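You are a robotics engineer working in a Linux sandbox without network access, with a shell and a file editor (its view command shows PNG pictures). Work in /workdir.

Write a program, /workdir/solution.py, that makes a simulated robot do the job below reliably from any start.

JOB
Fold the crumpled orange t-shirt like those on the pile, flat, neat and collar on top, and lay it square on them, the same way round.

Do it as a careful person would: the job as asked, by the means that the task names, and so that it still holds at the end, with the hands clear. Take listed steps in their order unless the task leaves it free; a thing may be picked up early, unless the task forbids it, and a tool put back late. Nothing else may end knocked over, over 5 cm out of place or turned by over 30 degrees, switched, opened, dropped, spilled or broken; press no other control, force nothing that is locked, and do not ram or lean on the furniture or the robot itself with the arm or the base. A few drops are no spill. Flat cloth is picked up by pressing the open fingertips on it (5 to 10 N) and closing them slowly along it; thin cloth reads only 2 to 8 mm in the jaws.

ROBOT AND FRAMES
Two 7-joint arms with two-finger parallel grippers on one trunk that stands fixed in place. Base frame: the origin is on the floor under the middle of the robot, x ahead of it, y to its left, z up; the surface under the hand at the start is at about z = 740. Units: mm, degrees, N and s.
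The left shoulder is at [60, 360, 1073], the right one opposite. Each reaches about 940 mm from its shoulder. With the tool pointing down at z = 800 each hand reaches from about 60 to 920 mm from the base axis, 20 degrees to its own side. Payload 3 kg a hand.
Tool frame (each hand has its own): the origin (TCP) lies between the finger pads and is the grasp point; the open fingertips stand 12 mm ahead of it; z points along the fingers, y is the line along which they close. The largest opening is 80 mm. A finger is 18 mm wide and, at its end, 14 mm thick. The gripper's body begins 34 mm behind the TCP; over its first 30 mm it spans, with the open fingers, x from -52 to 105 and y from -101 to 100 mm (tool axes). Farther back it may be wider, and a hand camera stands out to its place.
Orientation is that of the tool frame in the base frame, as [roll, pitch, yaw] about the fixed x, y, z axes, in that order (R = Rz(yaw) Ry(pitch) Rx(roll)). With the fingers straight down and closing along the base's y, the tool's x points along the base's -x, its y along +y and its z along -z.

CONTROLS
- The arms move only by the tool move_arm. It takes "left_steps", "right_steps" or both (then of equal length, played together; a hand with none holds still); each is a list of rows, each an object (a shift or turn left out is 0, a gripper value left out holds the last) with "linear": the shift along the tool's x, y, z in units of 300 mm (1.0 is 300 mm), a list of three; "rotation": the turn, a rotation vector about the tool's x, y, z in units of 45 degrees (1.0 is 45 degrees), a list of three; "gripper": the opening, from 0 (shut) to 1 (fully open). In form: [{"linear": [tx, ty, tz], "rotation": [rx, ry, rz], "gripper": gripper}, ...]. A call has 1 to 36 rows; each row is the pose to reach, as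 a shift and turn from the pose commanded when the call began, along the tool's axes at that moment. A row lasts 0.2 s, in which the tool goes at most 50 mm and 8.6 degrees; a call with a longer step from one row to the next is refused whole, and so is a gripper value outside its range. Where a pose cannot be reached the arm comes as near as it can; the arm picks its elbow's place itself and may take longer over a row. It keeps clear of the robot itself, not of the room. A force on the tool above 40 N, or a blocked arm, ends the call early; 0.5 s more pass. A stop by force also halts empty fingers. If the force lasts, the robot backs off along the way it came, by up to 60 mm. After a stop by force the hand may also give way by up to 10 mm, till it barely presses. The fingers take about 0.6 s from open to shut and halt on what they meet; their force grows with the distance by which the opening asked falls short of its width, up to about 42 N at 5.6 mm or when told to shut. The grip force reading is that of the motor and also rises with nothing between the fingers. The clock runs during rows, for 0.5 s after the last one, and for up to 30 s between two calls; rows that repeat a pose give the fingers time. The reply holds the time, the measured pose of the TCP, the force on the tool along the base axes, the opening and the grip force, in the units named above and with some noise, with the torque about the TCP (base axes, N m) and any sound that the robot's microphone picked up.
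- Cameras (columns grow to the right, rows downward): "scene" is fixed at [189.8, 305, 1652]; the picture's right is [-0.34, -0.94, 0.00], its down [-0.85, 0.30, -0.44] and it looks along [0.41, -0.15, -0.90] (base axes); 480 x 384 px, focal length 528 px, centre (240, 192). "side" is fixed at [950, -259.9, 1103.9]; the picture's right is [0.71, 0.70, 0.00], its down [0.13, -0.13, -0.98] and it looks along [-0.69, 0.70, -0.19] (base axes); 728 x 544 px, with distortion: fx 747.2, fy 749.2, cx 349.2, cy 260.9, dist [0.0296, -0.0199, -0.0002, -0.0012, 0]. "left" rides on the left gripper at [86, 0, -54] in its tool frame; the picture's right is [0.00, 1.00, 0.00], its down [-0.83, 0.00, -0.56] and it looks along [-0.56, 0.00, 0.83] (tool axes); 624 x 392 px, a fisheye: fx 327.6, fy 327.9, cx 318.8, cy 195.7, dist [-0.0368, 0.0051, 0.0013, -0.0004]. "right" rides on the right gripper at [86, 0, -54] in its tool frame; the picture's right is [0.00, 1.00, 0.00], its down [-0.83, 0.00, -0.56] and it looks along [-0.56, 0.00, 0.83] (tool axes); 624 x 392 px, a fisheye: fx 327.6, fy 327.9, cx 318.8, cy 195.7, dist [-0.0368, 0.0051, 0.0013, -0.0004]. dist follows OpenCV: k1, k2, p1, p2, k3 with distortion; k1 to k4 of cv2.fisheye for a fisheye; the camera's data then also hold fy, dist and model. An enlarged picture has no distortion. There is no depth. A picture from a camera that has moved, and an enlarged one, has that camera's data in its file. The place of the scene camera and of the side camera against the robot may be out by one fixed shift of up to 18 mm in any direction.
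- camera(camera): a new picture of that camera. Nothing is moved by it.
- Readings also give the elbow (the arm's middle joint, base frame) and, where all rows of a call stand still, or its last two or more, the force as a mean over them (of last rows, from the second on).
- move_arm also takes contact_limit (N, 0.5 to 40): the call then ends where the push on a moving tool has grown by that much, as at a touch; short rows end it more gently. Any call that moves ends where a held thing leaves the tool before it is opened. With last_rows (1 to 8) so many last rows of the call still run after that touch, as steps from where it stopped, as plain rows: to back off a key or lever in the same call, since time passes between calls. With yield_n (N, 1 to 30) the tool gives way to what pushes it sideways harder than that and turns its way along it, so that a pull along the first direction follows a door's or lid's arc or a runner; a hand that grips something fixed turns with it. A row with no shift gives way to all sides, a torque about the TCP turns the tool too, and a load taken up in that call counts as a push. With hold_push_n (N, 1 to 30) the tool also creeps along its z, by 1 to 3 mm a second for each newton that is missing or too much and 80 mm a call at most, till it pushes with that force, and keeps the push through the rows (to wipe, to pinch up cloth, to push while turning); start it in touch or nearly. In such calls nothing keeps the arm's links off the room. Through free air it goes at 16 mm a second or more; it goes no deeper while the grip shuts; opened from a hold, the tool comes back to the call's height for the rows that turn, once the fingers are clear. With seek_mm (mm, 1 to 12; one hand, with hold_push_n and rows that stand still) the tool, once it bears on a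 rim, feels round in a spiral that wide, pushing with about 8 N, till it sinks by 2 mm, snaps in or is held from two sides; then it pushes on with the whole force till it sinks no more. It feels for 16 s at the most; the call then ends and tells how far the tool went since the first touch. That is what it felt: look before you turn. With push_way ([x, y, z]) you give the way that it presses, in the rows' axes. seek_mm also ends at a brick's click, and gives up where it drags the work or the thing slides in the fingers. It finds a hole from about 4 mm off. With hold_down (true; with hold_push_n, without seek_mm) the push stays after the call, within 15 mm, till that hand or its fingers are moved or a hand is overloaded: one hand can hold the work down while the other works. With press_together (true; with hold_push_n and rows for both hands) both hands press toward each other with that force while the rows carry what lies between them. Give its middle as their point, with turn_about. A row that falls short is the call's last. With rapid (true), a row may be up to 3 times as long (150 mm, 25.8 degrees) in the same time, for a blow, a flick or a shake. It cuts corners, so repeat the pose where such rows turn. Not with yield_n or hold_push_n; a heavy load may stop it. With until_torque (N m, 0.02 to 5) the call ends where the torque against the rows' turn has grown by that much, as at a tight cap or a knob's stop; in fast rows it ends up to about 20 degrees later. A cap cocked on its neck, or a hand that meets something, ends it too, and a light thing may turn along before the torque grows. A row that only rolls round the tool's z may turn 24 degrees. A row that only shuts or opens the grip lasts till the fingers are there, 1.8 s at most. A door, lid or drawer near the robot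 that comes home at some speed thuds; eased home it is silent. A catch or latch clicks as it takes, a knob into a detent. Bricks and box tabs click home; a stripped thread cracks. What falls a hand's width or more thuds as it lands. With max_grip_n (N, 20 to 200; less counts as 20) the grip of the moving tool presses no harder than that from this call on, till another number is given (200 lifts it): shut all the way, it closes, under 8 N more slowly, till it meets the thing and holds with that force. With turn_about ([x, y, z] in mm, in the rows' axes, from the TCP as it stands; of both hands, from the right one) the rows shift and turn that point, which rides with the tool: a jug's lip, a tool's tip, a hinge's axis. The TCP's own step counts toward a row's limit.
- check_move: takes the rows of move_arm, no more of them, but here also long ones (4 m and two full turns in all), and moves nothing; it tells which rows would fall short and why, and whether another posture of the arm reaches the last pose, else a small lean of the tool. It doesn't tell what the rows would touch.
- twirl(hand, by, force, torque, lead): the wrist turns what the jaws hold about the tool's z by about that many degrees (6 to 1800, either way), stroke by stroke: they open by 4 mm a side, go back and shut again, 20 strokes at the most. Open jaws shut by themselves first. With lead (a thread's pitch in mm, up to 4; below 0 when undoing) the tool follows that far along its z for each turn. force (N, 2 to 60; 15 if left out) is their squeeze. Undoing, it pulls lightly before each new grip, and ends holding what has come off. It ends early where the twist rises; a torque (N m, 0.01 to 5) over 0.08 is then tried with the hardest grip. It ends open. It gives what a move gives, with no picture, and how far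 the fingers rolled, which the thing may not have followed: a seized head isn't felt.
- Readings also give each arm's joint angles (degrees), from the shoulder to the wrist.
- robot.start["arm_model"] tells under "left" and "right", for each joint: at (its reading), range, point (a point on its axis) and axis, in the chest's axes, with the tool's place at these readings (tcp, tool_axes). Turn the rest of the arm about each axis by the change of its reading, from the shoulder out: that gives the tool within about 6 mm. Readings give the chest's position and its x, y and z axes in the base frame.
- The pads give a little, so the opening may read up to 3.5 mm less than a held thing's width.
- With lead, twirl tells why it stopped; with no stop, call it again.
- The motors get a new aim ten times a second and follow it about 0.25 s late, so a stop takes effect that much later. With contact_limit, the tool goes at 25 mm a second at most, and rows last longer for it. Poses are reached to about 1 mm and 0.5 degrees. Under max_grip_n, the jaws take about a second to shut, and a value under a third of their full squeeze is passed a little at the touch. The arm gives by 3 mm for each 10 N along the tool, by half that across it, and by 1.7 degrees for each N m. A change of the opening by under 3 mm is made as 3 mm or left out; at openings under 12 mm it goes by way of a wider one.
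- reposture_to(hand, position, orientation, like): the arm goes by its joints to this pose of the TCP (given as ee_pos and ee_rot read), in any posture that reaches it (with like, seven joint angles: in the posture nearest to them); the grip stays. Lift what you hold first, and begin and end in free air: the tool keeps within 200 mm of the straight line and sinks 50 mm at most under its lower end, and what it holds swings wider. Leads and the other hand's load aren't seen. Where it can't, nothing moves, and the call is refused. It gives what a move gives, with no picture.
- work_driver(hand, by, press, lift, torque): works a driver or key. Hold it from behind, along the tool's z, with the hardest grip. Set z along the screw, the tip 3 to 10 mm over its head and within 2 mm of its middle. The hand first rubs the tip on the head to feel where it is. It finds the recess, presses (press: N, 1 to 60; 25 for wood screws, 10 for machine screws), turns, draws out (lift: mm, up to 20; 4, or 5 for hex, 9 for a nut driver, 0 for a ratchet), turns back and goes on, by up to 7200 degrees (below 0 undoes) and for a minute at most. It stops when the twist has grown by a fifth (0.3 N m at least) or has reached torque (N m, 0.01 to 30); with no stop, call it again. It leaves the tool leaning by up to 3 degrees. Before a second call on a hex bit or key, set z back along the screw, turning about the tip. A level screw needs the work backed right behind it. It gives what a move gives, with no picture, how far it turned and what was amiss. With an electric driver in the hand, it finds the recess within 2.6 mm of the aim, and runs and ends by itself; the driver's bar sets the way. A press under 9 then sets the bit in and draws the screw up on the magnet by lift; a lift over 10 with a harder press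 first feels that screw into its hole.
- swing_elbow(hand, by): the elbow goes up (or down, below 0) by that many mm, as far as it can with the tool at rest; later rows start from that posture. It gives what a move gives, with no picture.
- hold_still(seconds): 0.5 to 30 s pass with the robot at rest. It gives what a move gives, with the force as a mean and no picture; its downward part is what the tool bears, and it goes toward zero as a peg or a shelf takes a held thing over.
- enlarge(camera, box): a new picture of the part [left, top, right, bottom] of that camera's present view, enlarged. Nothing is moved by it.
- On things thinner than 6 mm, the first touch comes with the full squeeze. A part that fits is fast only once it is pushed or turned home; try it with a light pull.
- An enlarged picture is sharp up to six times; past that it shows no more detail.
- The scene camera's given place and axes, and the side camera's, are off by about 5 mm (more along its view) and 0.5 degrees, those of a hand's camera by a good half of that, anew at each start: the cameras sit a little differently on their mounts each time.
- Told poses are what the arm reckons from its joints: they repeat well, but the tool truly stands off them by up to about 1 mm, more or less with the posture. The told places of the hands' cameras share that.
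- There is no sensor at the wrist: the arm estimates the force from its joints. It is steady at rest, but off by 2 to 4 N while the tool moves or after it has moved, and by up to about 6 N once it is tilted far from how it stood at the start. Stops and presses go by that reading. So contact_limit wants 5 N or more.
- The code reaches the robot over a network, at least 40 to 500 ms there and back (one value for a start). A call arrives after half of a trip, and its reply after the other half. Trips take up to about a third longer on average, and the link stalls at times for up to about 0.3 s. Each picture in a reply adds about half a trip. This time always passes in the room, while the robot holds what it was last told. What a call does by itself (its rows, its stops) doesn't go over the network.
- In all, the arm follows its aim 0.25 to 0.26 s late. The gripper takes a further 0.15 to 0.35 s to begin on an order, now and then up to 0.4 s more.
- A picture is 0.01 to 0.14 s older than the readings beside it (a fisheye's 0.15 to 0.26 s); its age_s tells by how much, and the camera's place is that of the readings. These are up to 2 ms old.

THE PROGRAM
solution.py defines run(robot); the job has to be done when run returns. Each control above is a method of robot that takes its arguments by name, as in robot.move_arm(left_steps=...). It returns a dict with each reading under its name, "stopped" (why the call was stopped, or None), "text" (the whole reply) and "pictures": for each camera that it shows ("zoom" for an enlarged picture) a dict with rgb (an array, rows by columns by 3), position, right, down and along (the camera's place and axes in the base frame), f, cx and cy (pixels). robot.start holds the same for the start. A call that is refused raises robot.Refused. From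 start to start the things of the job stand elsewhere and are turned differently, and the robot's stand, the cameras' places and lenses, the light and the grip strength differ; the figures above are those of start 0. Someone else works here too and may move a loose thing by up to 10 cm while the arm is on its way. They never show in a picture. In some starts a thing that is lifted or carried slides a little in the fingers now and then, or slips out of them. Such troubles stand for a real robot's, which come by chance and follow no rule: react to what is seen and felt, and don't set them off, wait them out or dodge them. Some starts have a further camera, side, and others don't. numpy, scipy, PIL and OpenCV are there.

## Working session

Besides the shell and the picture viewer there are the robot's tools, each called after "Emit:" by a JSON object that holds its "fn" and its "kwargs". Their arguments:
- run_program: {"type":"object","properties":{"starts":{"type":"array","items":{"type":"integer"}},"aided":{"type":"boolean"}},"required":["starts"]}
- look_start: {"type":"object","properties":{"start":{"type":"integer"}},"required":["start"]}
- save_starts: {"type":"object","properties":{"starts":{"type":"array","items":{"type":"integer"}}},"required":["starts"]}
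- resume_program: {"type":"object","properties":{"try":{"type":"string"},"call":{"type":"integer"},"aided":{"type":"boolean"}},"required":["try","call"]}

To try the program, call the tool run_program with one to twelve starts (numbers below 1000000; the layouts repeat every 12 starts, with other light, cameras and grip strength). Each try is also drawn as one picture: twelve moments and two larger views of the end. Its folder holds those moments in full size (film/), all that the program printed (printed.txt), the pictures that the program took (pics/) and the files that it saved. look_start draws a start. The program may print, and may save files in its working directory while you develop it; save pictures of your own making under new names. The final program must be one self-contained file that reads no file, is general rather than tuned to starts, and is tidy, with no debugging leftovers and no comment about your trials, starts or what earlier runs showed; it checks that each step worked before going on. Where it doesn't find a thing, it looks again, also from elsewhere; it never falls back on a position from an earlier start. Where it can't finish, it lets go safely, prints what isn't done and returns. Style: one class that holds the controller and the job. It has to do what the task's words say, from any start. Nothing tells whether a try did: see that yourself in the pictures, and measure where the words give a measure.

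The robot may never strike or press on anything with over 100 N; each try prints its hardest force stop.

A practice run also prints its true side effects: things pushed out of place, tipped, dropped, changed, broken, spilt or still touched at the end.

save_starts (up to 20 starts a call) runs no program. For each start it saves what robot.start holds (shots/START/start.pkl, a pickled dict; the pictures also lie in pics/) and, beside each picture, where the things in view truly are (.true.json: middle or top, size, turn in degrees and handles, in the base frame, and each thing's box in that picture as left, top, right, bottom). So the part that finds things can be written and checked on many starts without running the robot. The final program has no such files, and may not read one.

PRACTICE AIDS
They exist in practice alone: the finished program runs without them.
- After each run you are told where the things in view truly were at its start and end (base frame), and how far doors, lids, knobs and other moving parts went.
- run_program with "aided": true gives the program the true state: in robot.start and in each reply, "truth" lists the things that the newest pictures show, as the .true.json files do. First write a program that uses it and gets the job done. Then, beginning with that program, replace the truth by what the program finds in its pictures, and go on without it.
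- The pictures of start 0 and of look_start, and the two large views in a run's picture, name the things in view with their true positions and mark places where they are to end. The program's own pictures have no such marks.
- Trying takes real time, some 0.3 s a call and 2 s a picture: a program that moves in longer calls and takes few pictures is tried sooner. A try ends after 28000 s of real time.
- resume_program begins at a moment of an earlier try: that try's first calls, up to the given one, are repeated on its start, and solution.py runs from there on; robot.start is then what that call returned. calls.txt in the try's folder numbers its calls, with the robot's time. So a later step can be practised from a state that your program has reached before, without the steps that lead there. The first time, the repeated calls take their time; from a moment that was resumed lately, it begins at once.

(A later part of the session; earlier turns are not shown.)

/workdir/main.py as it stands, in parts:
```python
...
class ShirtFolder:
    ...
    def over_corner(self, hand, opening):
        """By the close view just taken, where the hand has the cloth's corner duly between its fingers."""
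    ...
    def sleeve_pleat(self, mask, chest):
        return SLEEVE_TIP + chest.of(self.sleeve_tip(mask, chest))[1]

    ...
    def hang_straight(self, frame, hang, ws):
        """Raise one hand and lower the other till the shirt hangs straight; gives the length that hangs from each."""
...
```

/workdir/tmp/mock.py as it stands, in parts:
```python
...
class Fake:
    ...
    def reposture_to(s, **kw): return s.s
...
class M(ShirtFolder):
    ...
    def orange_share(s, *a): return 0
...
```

```bash
cd /workdir && sed -n 860,1080p main.py; cat tmp/dev.py; cat tmp/mock.py
```

```text
            if abs(self.pile.of(goal)[1]) > 20:
                self.push_pile(self.pile.of(goal)[1], most_lean)
                self.look_at_pile(9.0)
                self.find_pile()
        if abs(self.pile.of(goal)[1]) > 35:
            raise Setback("the pile does not slide to its place")

    def return_pile(self):
        if self.pile_home is not None:
            self.bring_pile(self.pile_home)
            self.pile_home = None

    def fetch_pile(self, mask):
        """Slide the pile toward the folded shirt till the left hand reaches its far corner, and look at both."""
        self.look_at_pile(9.0)
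        self.find_pile()
        if self.pile_home is None:
            self.pile_home = self.pile.origin
        room = self.pile.of(outline_of(mask))[1].min() - self.pile_size[1] / 2 - 30
        need = next((aside for aside in range(0, 900, 5) if np.linalg.norm(self.pile.at(PRINT_AT + PRINT_TO_GRIP, 118 + aside) - SHOULDER["left"][:2]) < 812), room)
        self.note("aside", need, room)
        self.bring_pile(self.pile.at(0, max(min(room, need), 0)))
        return self.shirt_in(self.merged(9.0))

    def lift_packet(self, mask):
        """Scoop up shoulders and hem together and begin to lift them; gives the frame, the hanging length and each hand's w."""
        frame, _, _ = self.packet_frame(mask)
        corners = self.corners(mask, frame, 1)
        self.pinch({hand: self.abreast(frame, hand, s - PACKET_BITE / 2 + 5, w, 0, -4) for hand, (s, w) in corners.items()}, PACKET_BITE + 10, 36, 6, 3.0, 0.5)
        grips = dict(self.aim)
        askew = {hand: np.array([0, 0, 0, grips[hand][3] - self.abreast(frame, hand, 0, 0, 0)[3], 0, 0]) for hand in HANDS}
        hang = np.mean([s for s, _ in corners.values()]) - PACKET_BITE
        frame = Frame(frame.at(0, np.mean([frame.of(grip[:2])[1] for grip in grips.values()])), frame.angle)
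        ws = {hand: 1.02 * frame.of(grip[:2])[1] for hand, grip in grips.items()}
        rising = {hand: self.abreast(frame, hand, hang - 5, w, 50) + askew[hand] for hand, w in ws.items()}
        self.carry({hand: [rising[hand], self.abreast(frame, hand, 0.85 * hang, w, 0.4 * hang)] for hand, w in ws.items()}, 32, ease=2)
        self.note("hands")
        if max(self.orange_share(hand, frame.at(0.85 * hang + 55, 1.05 * w), 14, 4.0) for hand, w in ws.items()) > 0.4:
            self.carry({hand: [rising[hand], raised(grips[hand], 10)] for hand in HANDS}, 25, ease=2)
            self.let_go(HANDS, 48 * frame.axes[0])
            raise Setback("a shoulder stayed on the table")
        return frame, hang, ws, askew

    def recheck_pile(self):
        """With the shirt hanging over it, see whether the pile is still where it was."""
        ahead = MAP_X - self.aim["right"][0]
        window = (np.abs(ahead) > 100) & (np.abs(MAP_Y - self.pile.origin[1]) < 280) & (MAP_Y > self.right_edge)
        for part in blobs(self.orange(self.glance(HANDS, 35.0)) & window, 15000)[:1]:
            frame, _ = self.rectangle(part, 0.0)
            frame = Frame(frame.origin, nearest_turn(frame.angle, self.pile.angle, 90.0))
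            s, w = frame.of(outline_of(part))
            now = Frame(frame.at(np.sign(ahead[part].mean()) * (s.max() - self.pile_size[0] / 2), 0), frame.angle)
            self.note("recheck", now.origin - self.pile.origin, now.angle - self.pile.angle, np.ptp(w))
            if abs(np.ptp(w) - self.pile_size[1]) < 25 and np.linalg.norm(now.origin - self.pile.origin) > 20:
                self.pile_home = self.pile_home + now.origin - self.pile.origin
                self.pile = now

    def top_frame(self):
        """The frame on the pile in which the hands stand abreast: s runs from the collar to the fold."""
        return Frame(self.pile.at(0, 2), self.pile.angle + 180)

    def hang_straight(self, frame, hang, ws):
        """Raise one hand and lower the other till the shirt hangs straight; gives the length that hangs from each."""
        hangs = dict.fromkeys(HANDS, hang)
        for _ in range(3):
            self.state = self.robot.hold_still(seconds=0.5)
            ends = {}
            for hand, w in ws.items():
                cloth = self.orange(self.glance([hand], HANGING)) & (self.pile.of_map()[1] > self.pile_size[1] / 2 + 15)
                ends[hand] = self.known(np.fmax.reduce(np.sign(w) * self.edge(cloth, frame, np.arange(-40, 41, 4), np.sign(w))))
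            aside = (ends["right"] - ends["left"]) / 2
            self.note("hanging", ends, hangs)
            if sum(ends.values()) > 340 or abs(aside) > 60:
                raise Setback("the folded shirt has fallen open")
            if abs(aside) < 4:
                break
            hangs = {hand: hang + np.clip(hangs[hand] - hang - aside * w / hang, -22, 22) for hand, w in ws.items()}
            self.carry({hand: [self.abreast(frame, hand, 0, w, HANGING + hangs[hand])] for hand, w in ws.items()}, 4, ease=3)
        return hangs

    def lay_on_pile(self, mask):
        """Lift the folded shirt till it hangs, set its fold at the pile's near edge and lay it forward."""
        frame, hang, ws, askew = self.lift_packet(self.fetch_pile(mask))
        top = self.top_frame()
        x, y = frame.at(0.2 * hang, 0)
        beside = 560, max(y, self.pile.origin[1] + self.pile_size[1] / 2 + 205), top.angle
        turning = [Frame((x, y), angle) for x, y, angle in np.linspace((x, y, frame.angle), beside, 6)]
        self.carry({hand: [self.abreast(frame, hand, 0.6 * hang, w, 0.68 * hang),
                           *[self.abreast(turned, hand, 0, w, HANGING + hang) for turned in turning]] for hand, w in ws.items()}, 32, ease=4)
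        self.note("hands")
        hangs = self.hang_straight(turning[-1], hang, ws)
        if not -25 < self.twist("right") < 40:
            self.twist_right_arm(10)
        self.carry({hand: [self.abreast(top, hand, top.origin[0] - 510, w, PILE_HEIGHT + hangs[hand] + 50)] for hand, w in ws.items()}, 32, ease=4)
        # A twisted upper arm and tilted hands keep the right elbow from backing out to the side.
        for _ in range(3):
            if not 16 < self.twist("right") < 45:
                self.twist_right_arm(40)
        self.note("snap")
        self.recheck_pile()
        top, touch = self.top_frame(), hang - 5 - LANDING
        self.carry({hand: [self.abreast(top, hand, touch, w, PILE_HEIGHT + hangs[hand] + 45, 25)] for hand, w in ws.items()}, 25, ease=4)
        stations = (0, 1.1), (0.02, 0.98), (0.22, 0.875), (0.54, 0.64), (0.77, 0.41), (0.94, 0.19), (1, 0.07)
        self.carry({hand: [self.abreast(top, hand, touch - along * (hangs[hand] - 5), w, PILE_HEIGHT + up * hangs[hand], 25 * (1 - along))
                           - along * askew[hand] for along, up in stations] for hand, w in ws.items()}, 25, ease=2)
        self.note("snap")
        self.let_go(HANDS, -58 * top.axes[0])

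    def inspect(self):
        """Look at the shirt on the pile; gives the frame of its print and how far the cloth extends on each side."""
        colour = self.look_at_pile(50.0)
        found = [mask for mask in blobs(self.orange(colour)) if sample(mask, self.pile.origin)]
        if not found:
            raise Setback("the pile is not in view")
        self.note("map", colour, found[0])
        ink = self.ink(colour, found[0])
        centre, size, angle = cv2.minAreaRect(np.float32(ink)) if len(ink) > 110 else (None, (0, 0), None)
        self.note("print", len(ink), np.array(size))
        if not (105 < max(size) < 160 and min(size) < 55):
            raise Setback("the shirt does not lie with its chest on top")
        s, w = self.pile.of(outline_of(found[0]))
        extent = {"collar": s.max() + 6, "fold": -s.min(), "left": w.max(), "right": -w.min()}
        self.note("inspect", self.pile.of(centre), nearest_turn(angle, 0, 90.0) - self.pile.angle, np.array(list(extent.values())),
                  "front", self.end(found[0], self.pile, [125, 110, 76, 0, -76, -110, -125], 1) + 6, "back", self.end(found[0], self.pile, [110, 0, -110], -1),
                  "left", self.edge(found[0], self.pile, [-150, 0, 120], 1), "right", self.edge(found[0], self.pile, [-150, 0, 120], -1))
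        return Frame(centre, nearest_turn(angle, self.pile.angle, 90.0)), extent

    def side_ends(self):
        """Where the shirt on the pile begins and ends on each side; seen from across the pile, it stands out against the table."""
        top, sides = self.top_frame(), {"left": -1, "right": 1}
        self.travel({hand: self.abreast(top, hand, 20, side * 170, PILE_HEIGHT + 190) - [0, 0, 0, 0, *20 * side * top.axes[1]] for hand, side in sides.items()}, 80)
        found = {}
        for hand, across in zip(HANDS, HANDS[::-1]):
            cloth = self.orange(self.glance([hand], PILE_HEIGHT + 12)) & (np.abs(self.pile.of_map()[0]) < 260)
            found[across] = np.array([middling(self.end(cloth, self.pile, sides[hand] * np.array([128, 132, 136]), end)) for end in (-1, 1)])
        self.note("hands")
        self.note("ends", found)
        return found

    def draw_out_chest(self, logo):
        """Pinch the chest behind the shoulders and draw it forward over the hem, which stays behind."""
        top, ws = self.top_frame(), {"left": -110, "right": 110}
        start, goal = self.pile.of(logo.origin)[0] + PRINT_TO_GRIP, PRINT_AT + PRINT_TO_GRIP - 9
        skew = np.radians(logo.angle - self.pile.angle) / 2
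        self.middle = self.pile.at(-150, 0)
        # The front finger stays put, so that it does not sweep the hem into the grip.
        self.pinch({hand: self.abreast(top, hand, -start - skew * w, w, PILE_HEIGHT) for hand, w in ws.items()}, 40, 36, 5, 2.0, -1)
        self.carry({hand: [self.abreast(top, hand, -np.interp(along, [0, 1], [start + 16 + skew * w, goal]), 1.02 * w, PILE_HEIGHT + height)
                           for along, height in ((0.05, 38), (0.88, 38), (1, 12))] for hand, w in ws.items()}, 16, ease=2)
        self.note("hands")
        self.let_go(HANDS, -20 * top.axes[0])

    def square_up(self):
        logo, extent = self.inspect()
        for _ in range(2):
            if self.pile.of(logo.origin)[0] > PRINT_AT - 30:
                break
            self.draw_out_chest(logo)
            logo, extent = self.inspect()
        self.side_ends()

    def next_step(self, mask):
        """The step that the shirt's outline calls for."""
        frame, (length, width) = self.rectangle(mask, 90.0)
        crosswise = abs(frame.angle - 90) < 25
        folded = crosswise and self.face_down and width < 335 and area_of(mask) > 0.82 * length * width
        if folded and 300 < length < 420:
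            return self.lay_on_pile
        if not (crosswise and 590 < length < 760 and area_of(mask) > 150000):
            return self.spread_out
        leeway = 0.8 + 0.2 * self.flips
        if folded and self.strip_flaw(mask) < leeway:
            return self.fold_in_half
        if not folded and self.face_down and self.flips:
            if not self.smoothed and 16 < self.sleeve_pleat(mask, self.chest_frame(mask)[0]) < 95:
                return self.smooth_sleeve
            if self.lay_flaw(mask) < leeway:
                return self.fold_far_side
        return self.fold_near_side if self.flips < MOST_FLIPS else self.spread_out

    def fold(self):
        """Look and take the next step, till the shirt lies on the pile."""
        shift = np.zeros(2)
        for count in range(MOST_STEPS):
            if self.pile_home is None:
                self.choose_workplace()
            try:
                mask = self.look_at_work(shift)
                step = self.next_step(mask)
                self.note("STEP", step.__name__, self.flips, self.face_down)
                step(mask)
                if step == self.lay_on_pile:
                    return
                shift = np.zeros(2)
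            except Setback as trouble:
                print("Trying again:", trouble)
                self.note("SETBACK", trouble)
                self.put_down()
                shift = 60 * unit(135 * count)
        raise Setback("the shirt could not be folded")

    def run(self):
        for steps in ((self.survey, self.fold, self.square_up), (self.return_pile,)):
            try:
                for step in steps:
                    step()
            except Setback as trouble:
                print("Not done:", trouble)
                self.put_down()
        self.note("end")


def run(robot):
    ShirtFolder(robot).run()


import time as _time
class _Count:
    def __init__(self, robot): self._r = robot; self.n = 0; self.shirt = None; self.pile = {}
    def __getattr__(self, k):
        v = getattr(self._r, k)
        if k in ("move_arm", "camera", "enlarge", "hold_still", "check_move", "reposture_to", "swing_elbow"):
            def f(**kw):
                self.n += 1
                r = v(**kw)
                if k == "camera":
                    t = r.get("truth")
                    for x in (t.get("things") if isinstance(t, dict) else t) or []:
                        if x["name"] == "orange t-shirt": self.shirt = x
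                        else: self.pile[x["centre"][2] > 760] = (x["centre"][:2], x["yaw"])
                if k != "camera":
                    with open("full.txt", "a") as f: print(f"--- #{self.n} {k}", {a: (len(b) if a.endswith("steps") else b) for a, b in kw.items()}, "\n" + r["text"], file=f)
                return r
            return f
        return v

class Dev(ShirtFolder):
    t0 = _time.time(); k = 0; sn = {}
    def note(self, tag, *what):
        r = self.state
        np.set_printoptions(precision=1, suppress=True, legacy="1.25")
        with open("log.txt", "a") as f:
            if tag == "move":
                tail = [t for t in r["text"].split("chest axes")[1].split("\n")[1:] if t and "so far" not in t and "as much as was asked" not in t]
                tail += [t.replace("out of reach, approached as far as the arm can", "SHORT") for t in r["text"].split("\n") if "out of reach" in t]
                print(f"  #{self.robot.n} t={r['time']} ({_time.time()-self.t0:.0f})", *[f"{s[0]}{np.round(r[s+'_ee_pos'],0).astype(int).tolist()} F{np.round(r[s+'_contact_force']).astype(int).tolist()} o{r[s+'_opening']} j{np.round(r[s+'_joint angles'])[[2,3,5,6]].astype(int).tolist()}".replace(", ", ",") for s in HANDS], *(["!!", tail] if tail else []), file=f)
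            elif tag == "snap":
                c = "side" if "side" in self.robot.start["pictures"] else "scene"; Dev.sn[Dev.k] = Dev.sn.get(Dev.k, 0) + 1
                cv2.imwrite(f"snap{Dev.k:02d}_{Dev.sn[Dev.k]}.png", self.robot.camera(camera=c)["pictures"][c]["rgb"][:, :, ::-1])
            elif tag == "hands":
                Dev.sn[-Dev.k] = Dev.sn.get(-Dev.k, 0) + 1; cv2.imwrite(f"hands{Dev.k:02d}_{Dev.sn[-Dev.k]}.png", np.hstack([self.robot.camera(camera=h)["pictures"][h]["rgb"][:, :, ::-1] for h in HANDS]))
            elif tag == "map":
                Dev.k += 1
                cv2.imwrite(f"map{Dev.k:02d}.png", np.dstack([what[0][:, :, ::-1], 254 + what[1]]).astype(np.uint8))
                x = self.robot.shirt
                print(f"map {Dev.k} after call {self.robot.n}", *([x["top_z"], "own", np.int32(x["own_corners"]).tolist(), "neck", x["neck"], "cor", np.int32(x["corners"]).tolist(), self.robot.pile] if x else []), file=f)
            elif tag == "end":
                for pose in (place(self.pile.at(0, 330), 110, -90, (0, -30)),):
                    self.travel({"right": raised(pose, 200)}, 80); self.move({"right": [pose]})
                    cv2.imwrite("end_side.png", self.robot.camera(camera="right")["pictures"]["right"]["rgb"][:, :, ::-1])
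                    self.move({"right": [raised(pose, 200)]})
            else:
                print(tag, *[round(w, 1) if isinstance(w, float) else w for w in what], file=f)

def which_start(robot):
    p = np.array(robot.start["pictures"]["scene"]["position"])
    k = min(KEYS, key=lambda k: np.linalg.norm(p - KEYS[k]))
    return k if np.linalg.norm(p - KEYS[k]) < 0.3 else None

def run(robot):
    v = VARIANTS.get(which_start(robot), {}) if "scene" in robot.start["pictures"] else {}
    globals().update(v)
    f = Dev(_Count(robot)); f.note("variant", v); f.run()

KEYS = {0: [189.8, 305.0, 1652.0], 1: [279.4, -148.9, 1673.0], 2: [238.5, 26.8, 1648.8], 3: [749.1, -46.3, 1616.7], 4: [425.0, -43.8, 1704.7], 5: [634.1, -5.1, 1641.8], 6: [822.7, -96.6, 1614.4], 7: [231.3, 169.4, 1648.5], 8: [797.5, 203.6, 1639.9], 9: [203.2, -99.7, 1630.9], 10: [298.8, 242.2, 1640.9], 11: [198.1, -272.2, 1630.0], 12: [277.5, 145.9, 1612.4], 13: [547.9, -122.7, 1687.2], 14: [612.8, -87.8, 1595.1], 15: [730.0, -75.6, 1569.9], 16: [323.0, -143.4, 1627.4], 17: [613.2, -101.6, 1604.0], 18: [321.0, 69.0, 1599.9], 19: [467.2, -0.5, 1659.9], 22: [223.1,176.8,1632.3], 24: [490.8,287.1,1631.5], 34: [570.1,291.5,1631.1], 36: [539.3,304.8,1586.7]}
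MOST_STEPS = 10
VARIANTS = {}
# dry run of main.py on recorded maps: python tmp/mock.py RUN start [v]
import sys, pickle, cv2, numpy as np
sys.path.insert(0, '.')
import main; from main import *
run_, st = sys.argv[1], int(sys.argv[2]); V = len(sys.argv) > 3
np.set_printoptions(precision=1, suppress=True, legacy="1.25", linewidth=200)
class Fake:
    class Refused(Exception): pass
    def __init__(s):
        s.start = pickle.load(open(f'shots/{st}/start.pkl', 'rb')); s.s = dict(s.start); s.s['text'] = ''; s.s['stopped'] = None; s.t = 0; s.s['right_elbow'] = [60, -360, 1400]
    def move_arm(s, contact_limit=None, **kw):
        s.s = dict(s.s); n = 0
        for h in HANDS:
            rows = kw.get(h + '_steps')
            if not rows: continue
            n = len(rows); assert n <= 36
            R = Rotation.from_euler('xyz', s.s[h + '_ee_rot'], degrees=True); p = np.array(s.s[h + '_ee_pos']); lp, lR = p, R
            for r in rows:
                q = p + R.apply(np.array(r['linear']) * 300); Q = R * Rotation.from_rotvec(np.array(r['rotation']) * 45, degrees=True)
                assert np.linalg.norm(q - lp) <= 50 and np.degrees((lR.inv() * Q).magnitude()) <= 8.6
                low = (q + Q.apply([(105, 0, -34), (-52, 0, -34), (25, 100, -34), (25, -100, -34), (-25, 100, -34), (-25, -100, -34)]))[:, 2].min() - 740
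                if low < 4: print('   LOW', h, q, round(low))
                lp, lR = q, Q
            s.s[h + '_ee_pos'] = q.tolist(); s.s[h + '_ee_rot'] = Q.as_euler('xyz', degrees=True).tolist()
            if 'gripper' in r: s.s[h + '_opening'] = max(r['gripper'] * 80, 6)
        s.t += n * .2 + .8; s.s['time'] = s.t
        return s.s
    def reposture_to(s, **kw): return s.s
    def camera(s, camera): return {'pictures': {camera: None}}
def load(k): return cv2.imread(f'runs/{run_}_start{st}/map{k:02d}.png', -1)
class M(ShirtFolder):
    k = 1
    def note(s, tag, *w):
        if tag == 'draw': s.draw = int(w[0])
        if tag == 'move':
            miss = [round(s.reaching(h, s.aim[h])[1]) for h in HANDS]
            if V or max(miss) > 0: print('  ', *[s.aim[h].round() for h in HANDS], miss, round(s.robot.t))
        elif tag not in ('map', 'snap', 'hands') and (V or tag not in ('pile', 'chest', 'hem', 'work', 'packet', 'corners', 'spots')): print(tag, *[round(x, 1) if isinstance(x, float) else x for x in w])
    def orange_share(s, *a): return 0
    def lay_flaw(s, m): ShirtFolder.lay_flaw(s, m); return 0
    def strip_flaw(s, m): ShirtFolder.strip_flaw(s, m); return 0
    def let_go(s, *a): ShirtFolder.let_go(s, *a); s.k += 1
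    def glance(s, hands, height):
        if s.k < 5 or (s.k == 5 and not s.holding): s.col = load(s.k)[..., 2::-1].astype(np.float32)
        else:
            m = np.roll(load(5)[..., 3] == 255, s.draw // 2, axis=1)
            m &= MAP_Y > MAP_Y[m].max() - 355
            a, b = s.pile.of_map()
            m = (m if s.k < 7 else False) | ((abs(a) < 178) & (abs(b) < 141))
            s.col = np.where(m[..., None], np.float32([200, 100, 50]), np.float32([200, 200, 200]))
            if s.k >= 7: s.col[(abs(a - (-90 if s.k == 7 else 10)) < 10) & (abs(b) < 66)] = (100, 60, 55)
        return s.col
    def merged(s, h): return s.col
m = M(Fake()); m.run(); print('work', m.work, 'time', m.robot.t)
```

```bash
cd /workdir && python - <<'E'
s=open('tmp/mock.py').read()
s=s.replace("    def reposture_to(s, **kw): return s.s\n","    def reposture_to(s, **kw): return s.s\n    def hold_still(s, **kw): return s.s\n")
s=s.replace("    def orange_share(s, *a): return 0\n","    def orange_share(s, *a): return 0\n    def hang_straight(s, f, hang, ws): return {'left': hang+8, 'right': hang-8}\n    def over_corner(s, hand, o): return s.aim[hand][:2]\n    def sleeve_pleat(s, *a): return min(ShirtFolder.sleeve_pleat(s, *a), 10)\n")
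open('tmp/mock.py','w').write(s)
E
for s in 0 1 3 11; do echo == $s; python tmp/mock.py 020 $s 2>&1 | tail -32; done
```

```text
== 0
table 270.0 918.0 -376.0
STEP spread_out 0 False
shoulder [574. 260.]
STEP fold_near_side 0 False
lay flaws [0.6 0.9 2.3 0.8 0.2 0.  0.3]
STEP fold_far_side 1 True
strip flaws [0.4 1.4 0.5] [[-1, 0, 2, 5, 3, 3, 3, 3, 1, 1, 0, -6], [6, 4, 3, 2, 4, 2, 0, 0, 2, 6, 8, 1]]
STEP fold_in_half 1 True
dip left -1.4
dip right -1.5
draw 420 230.0 0.0
STEP lay_on_pile 1 True
aside 0 -20.2
dip left -4.5
dip right -4.6
recheck [ 0.6 -1.1] -0.6 280.0
print 660 [130.  18.]
inspect [-90.4   0.8] -0.6 [184. 178. 141. 141.] front [184. 184. 184. 183. 184. 184. 184.] back [-177. -178. -177.] left [141. 141. 140.] right [-140. -140. -141.]
print 660 [130.  18.]
inspect [ 9.6 -0.1] -0.6 [184. 178. 141. 141.] front [184. 184. 184. 183. 184. 184. 184.] back [-177. -178. -177.] left [141. 141. 140.] right [-140. -140. -141.]
ends {'right': array([-177.,  178.]), 'left': array([-177.,  178.])}
end
work [481.2 129.2] time 223.39999999999992
== 1
table 320.0 470.0 -824.0
STEP spread_out 0 False
shoulder [678.  -8.]
STEP fold_near_side 0 False
lay flaws [0.6 1.2 3.4 0.8 0.1 0.3 0.3]
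STEP fold_far_side 1 True
strip flaws [0.6 1.8 1.2] [[9, 6, 8, 7, 6, 2, 2, 0, 0, -4, -4, -5], [6, 7, 9, 8, 5, 3, 1, 0, -2, -5, 0, -18]]
STEP fold_in_half 1 True
dip left 0.4
dip right -1.5
draw 130 50.0 0.0
STEP lay_on_pile 1 True
aside 265 390.0
dip left -3.2
dip right -4.6
recheck [0. 0.] 0.0 278.0
print 594 [130.  16.]
inspect [-90.  -0.] 0.0 [182. 176. 139. 139.] front [182. 182. 182. 182. 182. 182. 182.] back [-176. -176. -176.] left [139. 139. 139.] right [-140. -140. -140.]
print 594 [130.  16.]
inspect [10.  0.] 0.0 [182. 176. 139. 139.] front [182. 182. 182. 182. 182. 182. 182.] back [-176. -176. -176.] left [139. 139. 139.] right [-140. -140. -140.]
ends {'right': array([-176.,  176.]), 'left': array([-176.,  176.])}
end
work [ 530. -220.] time 255.9999999999999
== 3
table 418.0 658.0 -628.0
STEP spread_out 0 False
shoulder [746.  66.]
STEP fold_near_side 0 False
lay flaws [0.3 0.6 0.4 0.1 0.2 0.3 0.3]
STEP fold_far_side 1 True
strip flaws [0.5 0.3 1.9] [[5, 6, 6, 5, 4, 3, 3, 4, 3, 2, 2, -1], [2, 3, 5, 4, 5, 4, 6, 5, 2, 0, -8, -28]]
STEP fold_in_half 1 True
dip left 0.4
dip right -1.5
draw 215 154.2 0.0
STEP lay_on_pile 1 True
aside 200 186.3
dip left -2.7
dip right -4.6
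recheck [-0.8  0.7] -0.5 282.0
print 660 [130.  18.]
inspect [-89.8  -0.6] -0.5 [184. 178. 141. 141.] front [183. 183. 184. 184. 183. 183. 183.] back [-178. -177. -178.] left [141. 140. 141.] right [-140. -141. -140.]
print 660 [130.  18.]
inspect [10.2  0.6] -0.5 [184. 178. 141. 141.] front [183. 183. 184. 184. 183. 183. 183.] back [-178. -177. -178.] left [141. 140. 141.] right [-140. -141. -140.]
ends {'right': array([-178.,  177.]), 'left': array([-178.,  177.])}
end
work [ 568. -121.] time 253.9999999999999
== 11
table 320.0 366.0 -924.0
STEP spread_out 0 False
shoulder [744. -72.]
STEP fold_near_side 0 False
lay flaws [0.6 0.2 1.3 0.2 0.3 0.4 0. ]
STEP fold_far_side 1 True
strip flaws [0.4 0.7 0.4] [[2, 3, 5, 5, 4, 3, 5, 1, 2, 1, 1, 0], [3, 2, 4, 4, 5, 4, 2, 0, 1, 0, 4, 5]]
STEP fold_in_half 1 True
dip left -2.3
dip right -1.5
draw 25 50.0 0.0
STEP lay_on_pile 1 True
aside 365 500.0
dip left -2.8
dip right -4.6
recheck [0. 0.] 0.0 280.0
print 585 [128.  16.]
inspect [-90.  -0.] 0.0 [182. 176. 140. 140.] front [183. 183. 183. 183. 183. 183. 183.] back [-177. -177. -177.] left [140. 140. 140.] right [-140. -140. -140.]
print 585 [128.  16.]
inspect [10.  0.] 0.0 [182. 176. 140. 140.] front [183. 183. 183. 183. 183. 183. 183.] back [-177. -177. -177.] left [140. 140. 140.] right [-140. -140. -140.]
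ends {'right': array([-177.,  177.]), 'left': array([-177.,  177.])}
end
work [ 530.  -294.2] time 258.7999999999999
```

```bash
cd /workdir && cat main.py tmp/dev.py > solution.py && python -c "import solution" && cp main.py tmp/main_v7.py
```

```text
(no output)
```

Emit:
{"fn": "run_program", "kwargs": {"starts": [0,1,2,3,4,5,6,7,8,9,10,11], "aided": true}}

```text
start 0: the program ran to its end; ended at 494 s after 242 calls; force stops 3, the hardest at 60 N; side effects: none; picture: runs/034_start0/film.png
truly, at the start (base frame, mm): orange t-shirt middle [465.0, 389.0, 768.0], its own corners (two of the hem, then the upper outer ends) [[378.0, 175.0, 745.0], [296.0, 610.0, 742.0], [575.0, 418.0, 745.0], [549.0, 347.0, 741.0]], the middle of its top edge [528.0, 412.0, 779.0], 27% lying open; folded orange t-shirt middle [480.0, -94.0, 769.0], turned -89.0 degrees; folded orange t-shirt middle [486.0, -102.0, 749.0], turned -91.0 degrees
truly, at the end (base frame, mm): orange t-shirt middle [463.0, -84.0, 794.0], its own corners (two of the hem, then the upper outer ends) [[581.0, -39.0, 791.0], [544.0, -148.0, 792.0], [522.0, -41.0, 806.0], [457.0, -79.0, 787.0]], the middle of its top edge [628.0, -64.0, 785.0], 27% lying open; folded orange t-shirt middle [483.0, -95.0, 769.0], turned -89.0 degrees; folded orange t-shirt middle [489.0, -102.0, 749.0], turned -92.0 degrees

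start 1: the program ran to its end; ended at 461 s after 254 calls; force stops 0; side effects: shirt pile was pushed out of place; picture: runs/034_start1/film.png
truly, at the start (base frame, mm): orange t-shirt middle [540.0, -131.0, 768.0], its own corners (two of the hem, then the upper outer ends) [[470.0, -351.0, 745.0], [355.0, 77.0, 742.0], [649.0, -94.0, 745.0], [627.0, -167.0, 741.0]], the middle of its top edge [602.0, -103.0, 779.0], 27% lying open; folded orange t-shirt middle [530.0, -544.0, 769.0], turned -89.0 degrees; folded orange t-shirt middle [536.0, -552.0, 749.0], turned -91.0 degrees
truly, at the end (base frame, mm): orange t-shirt middle [504.0, -289.0, 794.0], its own corners (two of the hem, then the upper outer ends) [[618.0, -254.0, 792.0], [615.0, -315.0, 792.0], [564.0, -223.0, 795.0], [531.0, -341.0, 788.0]], the middle of its top edge [651.0, -295.0, 781.0], 25% lying open; folded orange t-shirt middle [533.0, -301.0, 769.0], turned -88.0 degrees; folded orange t-shirt middle [539.0, -304.0, 749.0], turned -91.0 degrees
Not done: an arm could not follow its way

start 2: the program ran to its end; ended at 361 s after 175 calls; force stops 0; side effects: none; picture: runs/034_start2/film.png
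truly, at the start (base frame, mm): orange t-shirt middle [577.0, 43.0, 768.0], its own corners (two of the hem, then the upper outer ends) [[457.0, -154.0, 745.0], [447.0, 289.0, 742.0], [691.0, 54.0, 745.0], [653.0, -12.0, 741.0]], the middle of its top edge [643.0, 56.0, 779.0], 27% lying open; folded orange t-shirt middle [530.0, -444.0, 769.0], turned -89.0 degrees; folded orange t-shirt middle [536.0, -452.0, 749.0], turned -91.0 degrees
truly, at the end (base frame, mm): orange t-shirt middle [391.0, -468.0, 794.0], its own corners (two of the hem, then the upper outer ends) [[547.0, -328.0, 792.0], [547.0, -463.0, 797.0], [360.0, -508.0, 833.0], [384.0, -459.0, 795.0]], the middle of its top edge [438.0, -574.0, 812.0], 27% lying open; folded orange t-shirt middle [528.0, -436.0, 769.0], turned -92.0 degrees
Not done: the shirt does not lie with its chest on top

start 3: the program ran to its end; ended at 402 s after 196 calls; force stops 0; side effects: none; picture: runs/034_start3/film.png
truly, at the start (base frame, mm): orange t-shirt middle [669.0, 113.0, 768.0], its own corners (two of the hem, then the upper outer ends) [[592.0, -105.0, 745.0], [490.0, 326.0, 742.0], [778.0, 147.0, 745.0], [755.0, 75.0, 741.0]], the middle of its top edge [730.0, 139.0, 779.0], 27% lying open; folded orange t-shirt middle [630.0, -344.0, 769.0], turned -89.0 degrees; folded orange t-shirt middle [636.0, -352.0, 749.0], turned -91.0 degrees
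truly, at the end (base frame, mm): orange t-shirt middle [571.0, 260.0, 749.0], its own corners (two of the hem, then the upper outer ends) [[676.0, -71.0, 762.0], [563.0, -85.0, 746.0], [631.0, 437.0, 745.0], [551.0, 387.0, 763.0]], the middle of its top edge [577.0, 554.0, 742.0], 43% lying open; folded orange t-shirt middle [630.0, -344.0, 769.0], turned -89.0 degrees; folded orange t-shirt middle [636.0, -352.0, 749.0], turned -91.0 degrees
Trying again: an arm could not follow its way
Not done: the shirt could not be folded

start 4: the program ran to its end; ended at 390 s after 214 calls; force stops 0; side effects: none; picture: runs/034_start4/film.png
truly, at the start (base frame, mm): orange t-shirt middle [631.0, 66.0, 768.0], its own corners (two of the hem, then the upper outer ends) [[534.0, -143.0, 745.0], [473.0, 295.0, 742.0], [742.0, 90.0, 745.0], [713.0, 20.0, 741.0]], the middle of its top edge [694.0, 87.0, 779.0], 27% lying open; folded orange t-shirt middle [630.0, -394.0, 769.0], turned -89.0 degrees; folded orange t-shirt middle [636.0, -402.0, 749.0], turned -91.0 degrees
truly, at the end (base frame, mm): orange t-shirt middle [583.0, 214.0, 748.0], its own corners (two of the hem, then the upper outer ends) [[562.0, -160.0, 749.0], [554.0, -104.0, 757.0], [632.0, 417.0, 755.0], [878.0, 295.0, 744.0]], the middle of its top edge [568.0, 511.0, 742.0], 59% lying open; folded orange t-shirt middle [630.0, -394.0, 769.0], turned -89.0 degrees
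Not done: the shirt could not be folded

start 5: the program ran to its end; ended at 322 s after 199 calls; force stops 0; side effects: shirt pile was pushed out of place; picture: runs/034_start5/film.png
truly, at the start (base frame, mm): orange t-shirt middle [676.0, -54.0, 768.0], its own corners (two of the hem, then the upper outer ends) [[558.0, -252.0, 745.0], [540.0, 191.0, 742.0], [790.0, -42.0, 745.0], [753.0, -109.0, 741.0]], the middle of its top edge [741.0, -41.0, 780.0], 27% lying open; folded orange t-shirt middle [630.0, -494.0, 769.0], turned -89.0 degrees; folded orange t-shirt middle [636.0, -502.0, 749.0], turned -91.0 degrees
truly, at the end (base frame, mm): orange t-shirt middle [598.0, -158.0, 793.0], its own corners (two of the hem, then the upper outer ends) [[706.0, -129.0, 793.0], [701.0, -191.0, 788.0], [623.0, -131.0, 802.0], [577.0, -135.0, 786.0]], the middle of its top edge [768.0, -170.0, 781.0], 27% lying open; folded orange t-shirt middle [636.0, -153.0, 769.0], turned -88.0 degrees; folded orange t-shirt middle [642.0, -156.0, 749.0], turned -91.0 degrees
Not done: an arm could not follow its way

start 6: the program ran to its end; ended at 430 s after 217 calls; force stops 0; side effects: none; picture: runs/034_start6/film.png
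truly, at the start (base frame, mm): orange t-shirt middle [645.0, -80.0, 768.0], its own corners (two of the hem, then the upper outer ends) [[530.0, -280.0, 745.0], [509.0, 162.0, 742.0], [759.0, -66.0, 745.0], [723.0, -133.0, 741.0]], the middle of its top edge [711.0, -66.0, 779.0], 26% lying open; folded orange t-shirt middle [630.0, -494.0, 769.0], turned -89.0 degrees; folded orange t-shirt middle [636.0, -502.0, 749.0], turned -91.0 degrees
truly, at the end (base frame, mm): orange t-shirt middle [619.0, 214.0, 745.0], its own corners (two of the hem, then the upper outer ends) [[796.0, -129.0, 742.0], [527.0, -138.0, 747.0], [604.0, 386.0, 755.0], [864.0, 388.0, 741.0]], the middle of its top edge [571.0, 502.0, 742.0], 72% lying open; folded orange t-shirt middle [630.0, -494.0, 769.0], turned -89.0 degrees
Not done: the shirt could not be folded

start 7: the program ran to its end; ended at 355 s after 173 calls; force stops 0; side effects: none; picture: runs/034_start7/film.png
truly, at the start (base frame, mm): orange t-shirt middle [528.0, 51.0, 768.0], its own corners (two of the hem, then the upper outer ends) [[512.0, -179.0, 745.0], [301.0, 210.0, 742.0], [625.0, 113.0, 745.0], [621.0, 37.0, 741.0]], the middle of its top edge [581.0, 93.0, 779.0], 27% lying open; folded orange t-shirt middle [480.0, -394.0, 769.0], turned -89.0 degrees; folded orange t-shirt middle [486.0, -402.0, 749.0], turned -91.0 degrees
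truly, at the end (base frame, mm): orange t-shirt middle [354.0, -424.0, 793.0], its own corners (two of the hem, then the upper outer ends) [[496.0, -294.0, 789.0], [471.0, -467.0, 824.0], [314.0, -472.0, 824.0], [386.0, -438.0, 790.0]], the middle of its top edge [407.0, -527.0, 805.0], 26% lying open; folded orange t-shirt middle [477.0, -390.0, 769.0], turned -90.0 degrees
Not done: the shirt does not lie with its chest on top

start 8: the program ran to its end; ended at 350 s after 169 calls; force stops 0; side effects: none; picture: runs/034_start8/film.png
truly, at the start (base frame, mm): orange t-shirt middle [671.0, 204.0, 768.0], its own corners (two of the hem, then the upper outer ends) [[588.0, -11.0, 745.0], [500.0, 423.0, 742.0], [782.0, 234.0, 745.0], [756.0, 163.0, 741.0]], the middle of its top edge [734.0, 228.0, 779.0], 26% lying open; folded orange t-shirt middle [630.0, -244.0, 769.0], turned -89.0 degrees; folded orange t-shirt middle [636.0, -252.0, 749.0], turned -91.0 degrees
truly, at the end (base frame, mm): orange t-shirt middle [483.0, -284.0, 768.0], its own corners (two of the hem, then the upper outer ends) [[631.0, -150.0, 795.0], [623.0, -328.0, 792.0], [450.0, -334.0, 825.0], [398.0, -272.0, 553.0]], the middle of its top edge [524.0, -337.0, 829.0], 24% lying open; folded orange t-shirt middle [628.0, -238.0, 769.0], turned -86.0 degrees
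Not done: the shirt does not lie with its chest on top

start 9: the program ran to its end; ended at 357 s after 181 calls; force stops 0; side effects: none; picture: runs/034_start9/film.png
truly, at the start (base frame, mm): orange t-shirt middle [533.0, 46.0, 768.0], its own corners (two of the hem, then the upper outer ends) [[505.0, -183.0, 745.0], [314.0, 216.0, 742.0], [633.0, 102.0, 745.0], [626.0, 27.0, 741.0]], the middle of its top edge [588.0, 85.0, 779.0], 27% lying open; folded orange t-shirt middle [480.0, -394.0, 769.0], turned -89.0 degrees; folded orange t-shirt middle [486.0, -402.0, 749.0], turned -91.0 degrees
truly, at the end (base frame, mm): orange t-shirt middle [565.0, 422.0, 775.0], its own corners (two of the hem, then the upper outer ends) [[658.0, 351.0, 768.0], [667.0, 407.0, 760.0], [520.0, 447.0, 812.0], [573.0, 450.0, 762.0]], the middle of its top edge [480.0, 477.0, 761.0], 19% lying open
Trying again: the shirt slipped from the right hand
Trying again: the shirt lies out of reach
Trying again: the shirt lies out of reach
Trying again: the shirt lies out of reach
Not done: the shirt could not be folded

start 10: the program ran to its end; ended at 292 s after 172 calls; force stops 2, the hardest at 53 N; side effects: none; picture: runs/034_start10/film.png
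truly, at the start (base frame, mm): orange t-shirt middle [478.0, 388.0, 768.0], its own corners (two of the hem, then the upper outer ends) [[401.0, 171.0, 745.0], [300.0, 601.0, 742.0], [587.0, 422.0, 745.0], [563.0, 350.0, 741.0]], the middle of its top edge [539.0, 414.0, 779.0], 26% lying open; folded orange t-shirt middle [480.0, -94.0, 769.0], turned -89.0 degrees; folded orange t-shirt middle [486.0, -102.0, 749.0], turned -91.0 degrees
truly, at the end (base frame, mm): orange t-shirt middle [447.0, -92.0, 795.0], its own corners (two of the hem, then the upper outer ends) [[544.0, -7.0, 807.0], [549.0, -138.0, 791.0], [477.0, -75.0, 793.0], [422.0, -117.0, 784.0]], the middle of its top edge [647.0, -74.0, 781.0], 28% lying open; folded orange t-shirt middle [481.0, -95.0, 769.0], turned -89.0 degrees; folded orange t-shirt middle [487.0, -102.0, 749.0], turned -91.0 degrees

start 11: the program ran to its end; ended at 109 s after 67 calls; force stops 0; side effects: none; picture: runs/034_start11/film.png
truly, at the start (base frame, mm): orange t-shirt middle [540.0, -172.0, 768.0], its own corners (two of the hem, then the upper outer ends) [[439.0, -379.0, 745.0], [388.0, 61.0, 742.0], [653.0, -150.0, 745.0], [621.0, -219.0, 741.0]], the middle of its top edge [605.0, -153.0, 779.0], 26% lying open; folded orange t-shirt middle [530.0, -644.0, 769.0], turned -89.0 degrees; folded orange t-shirt middle [536.0, -652.0, 749.0], turned -91.0 degrees
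truly, at the end (base frame, mm): orange t-shirt middle [638.0, -187.0, 766.0], its own corners (two of the hem, then the upper outer ends) [[390.0, -262.0, 743.0], [482.0, -251.0, 745.0], [852.0, -51.0, 743.0], [698.0, -212.0, 751.0]], the middle of its top edge [843.0, -68.0, 767.0], 21% lying open; folded orange t-shirt middle [530.0, -644.0, 769.0], turned -89.0 degrees
Trying again: the shirt slipped from the left hand
Trying again: the shirt lies out of reach
Trying again: the shirt lies out of reach
Trying again: the shirt lies out of reach
Trying again: the shirt lies out of reach
Trying again: the shirt lies out of reach
Trying again: the shirt lies out of reach
Trying again: the shirt lies out of reach
Trying again: the shirt lies out of reach
Trying again: the shirt lies out of reach
Not done: the shirt could not be folded
```

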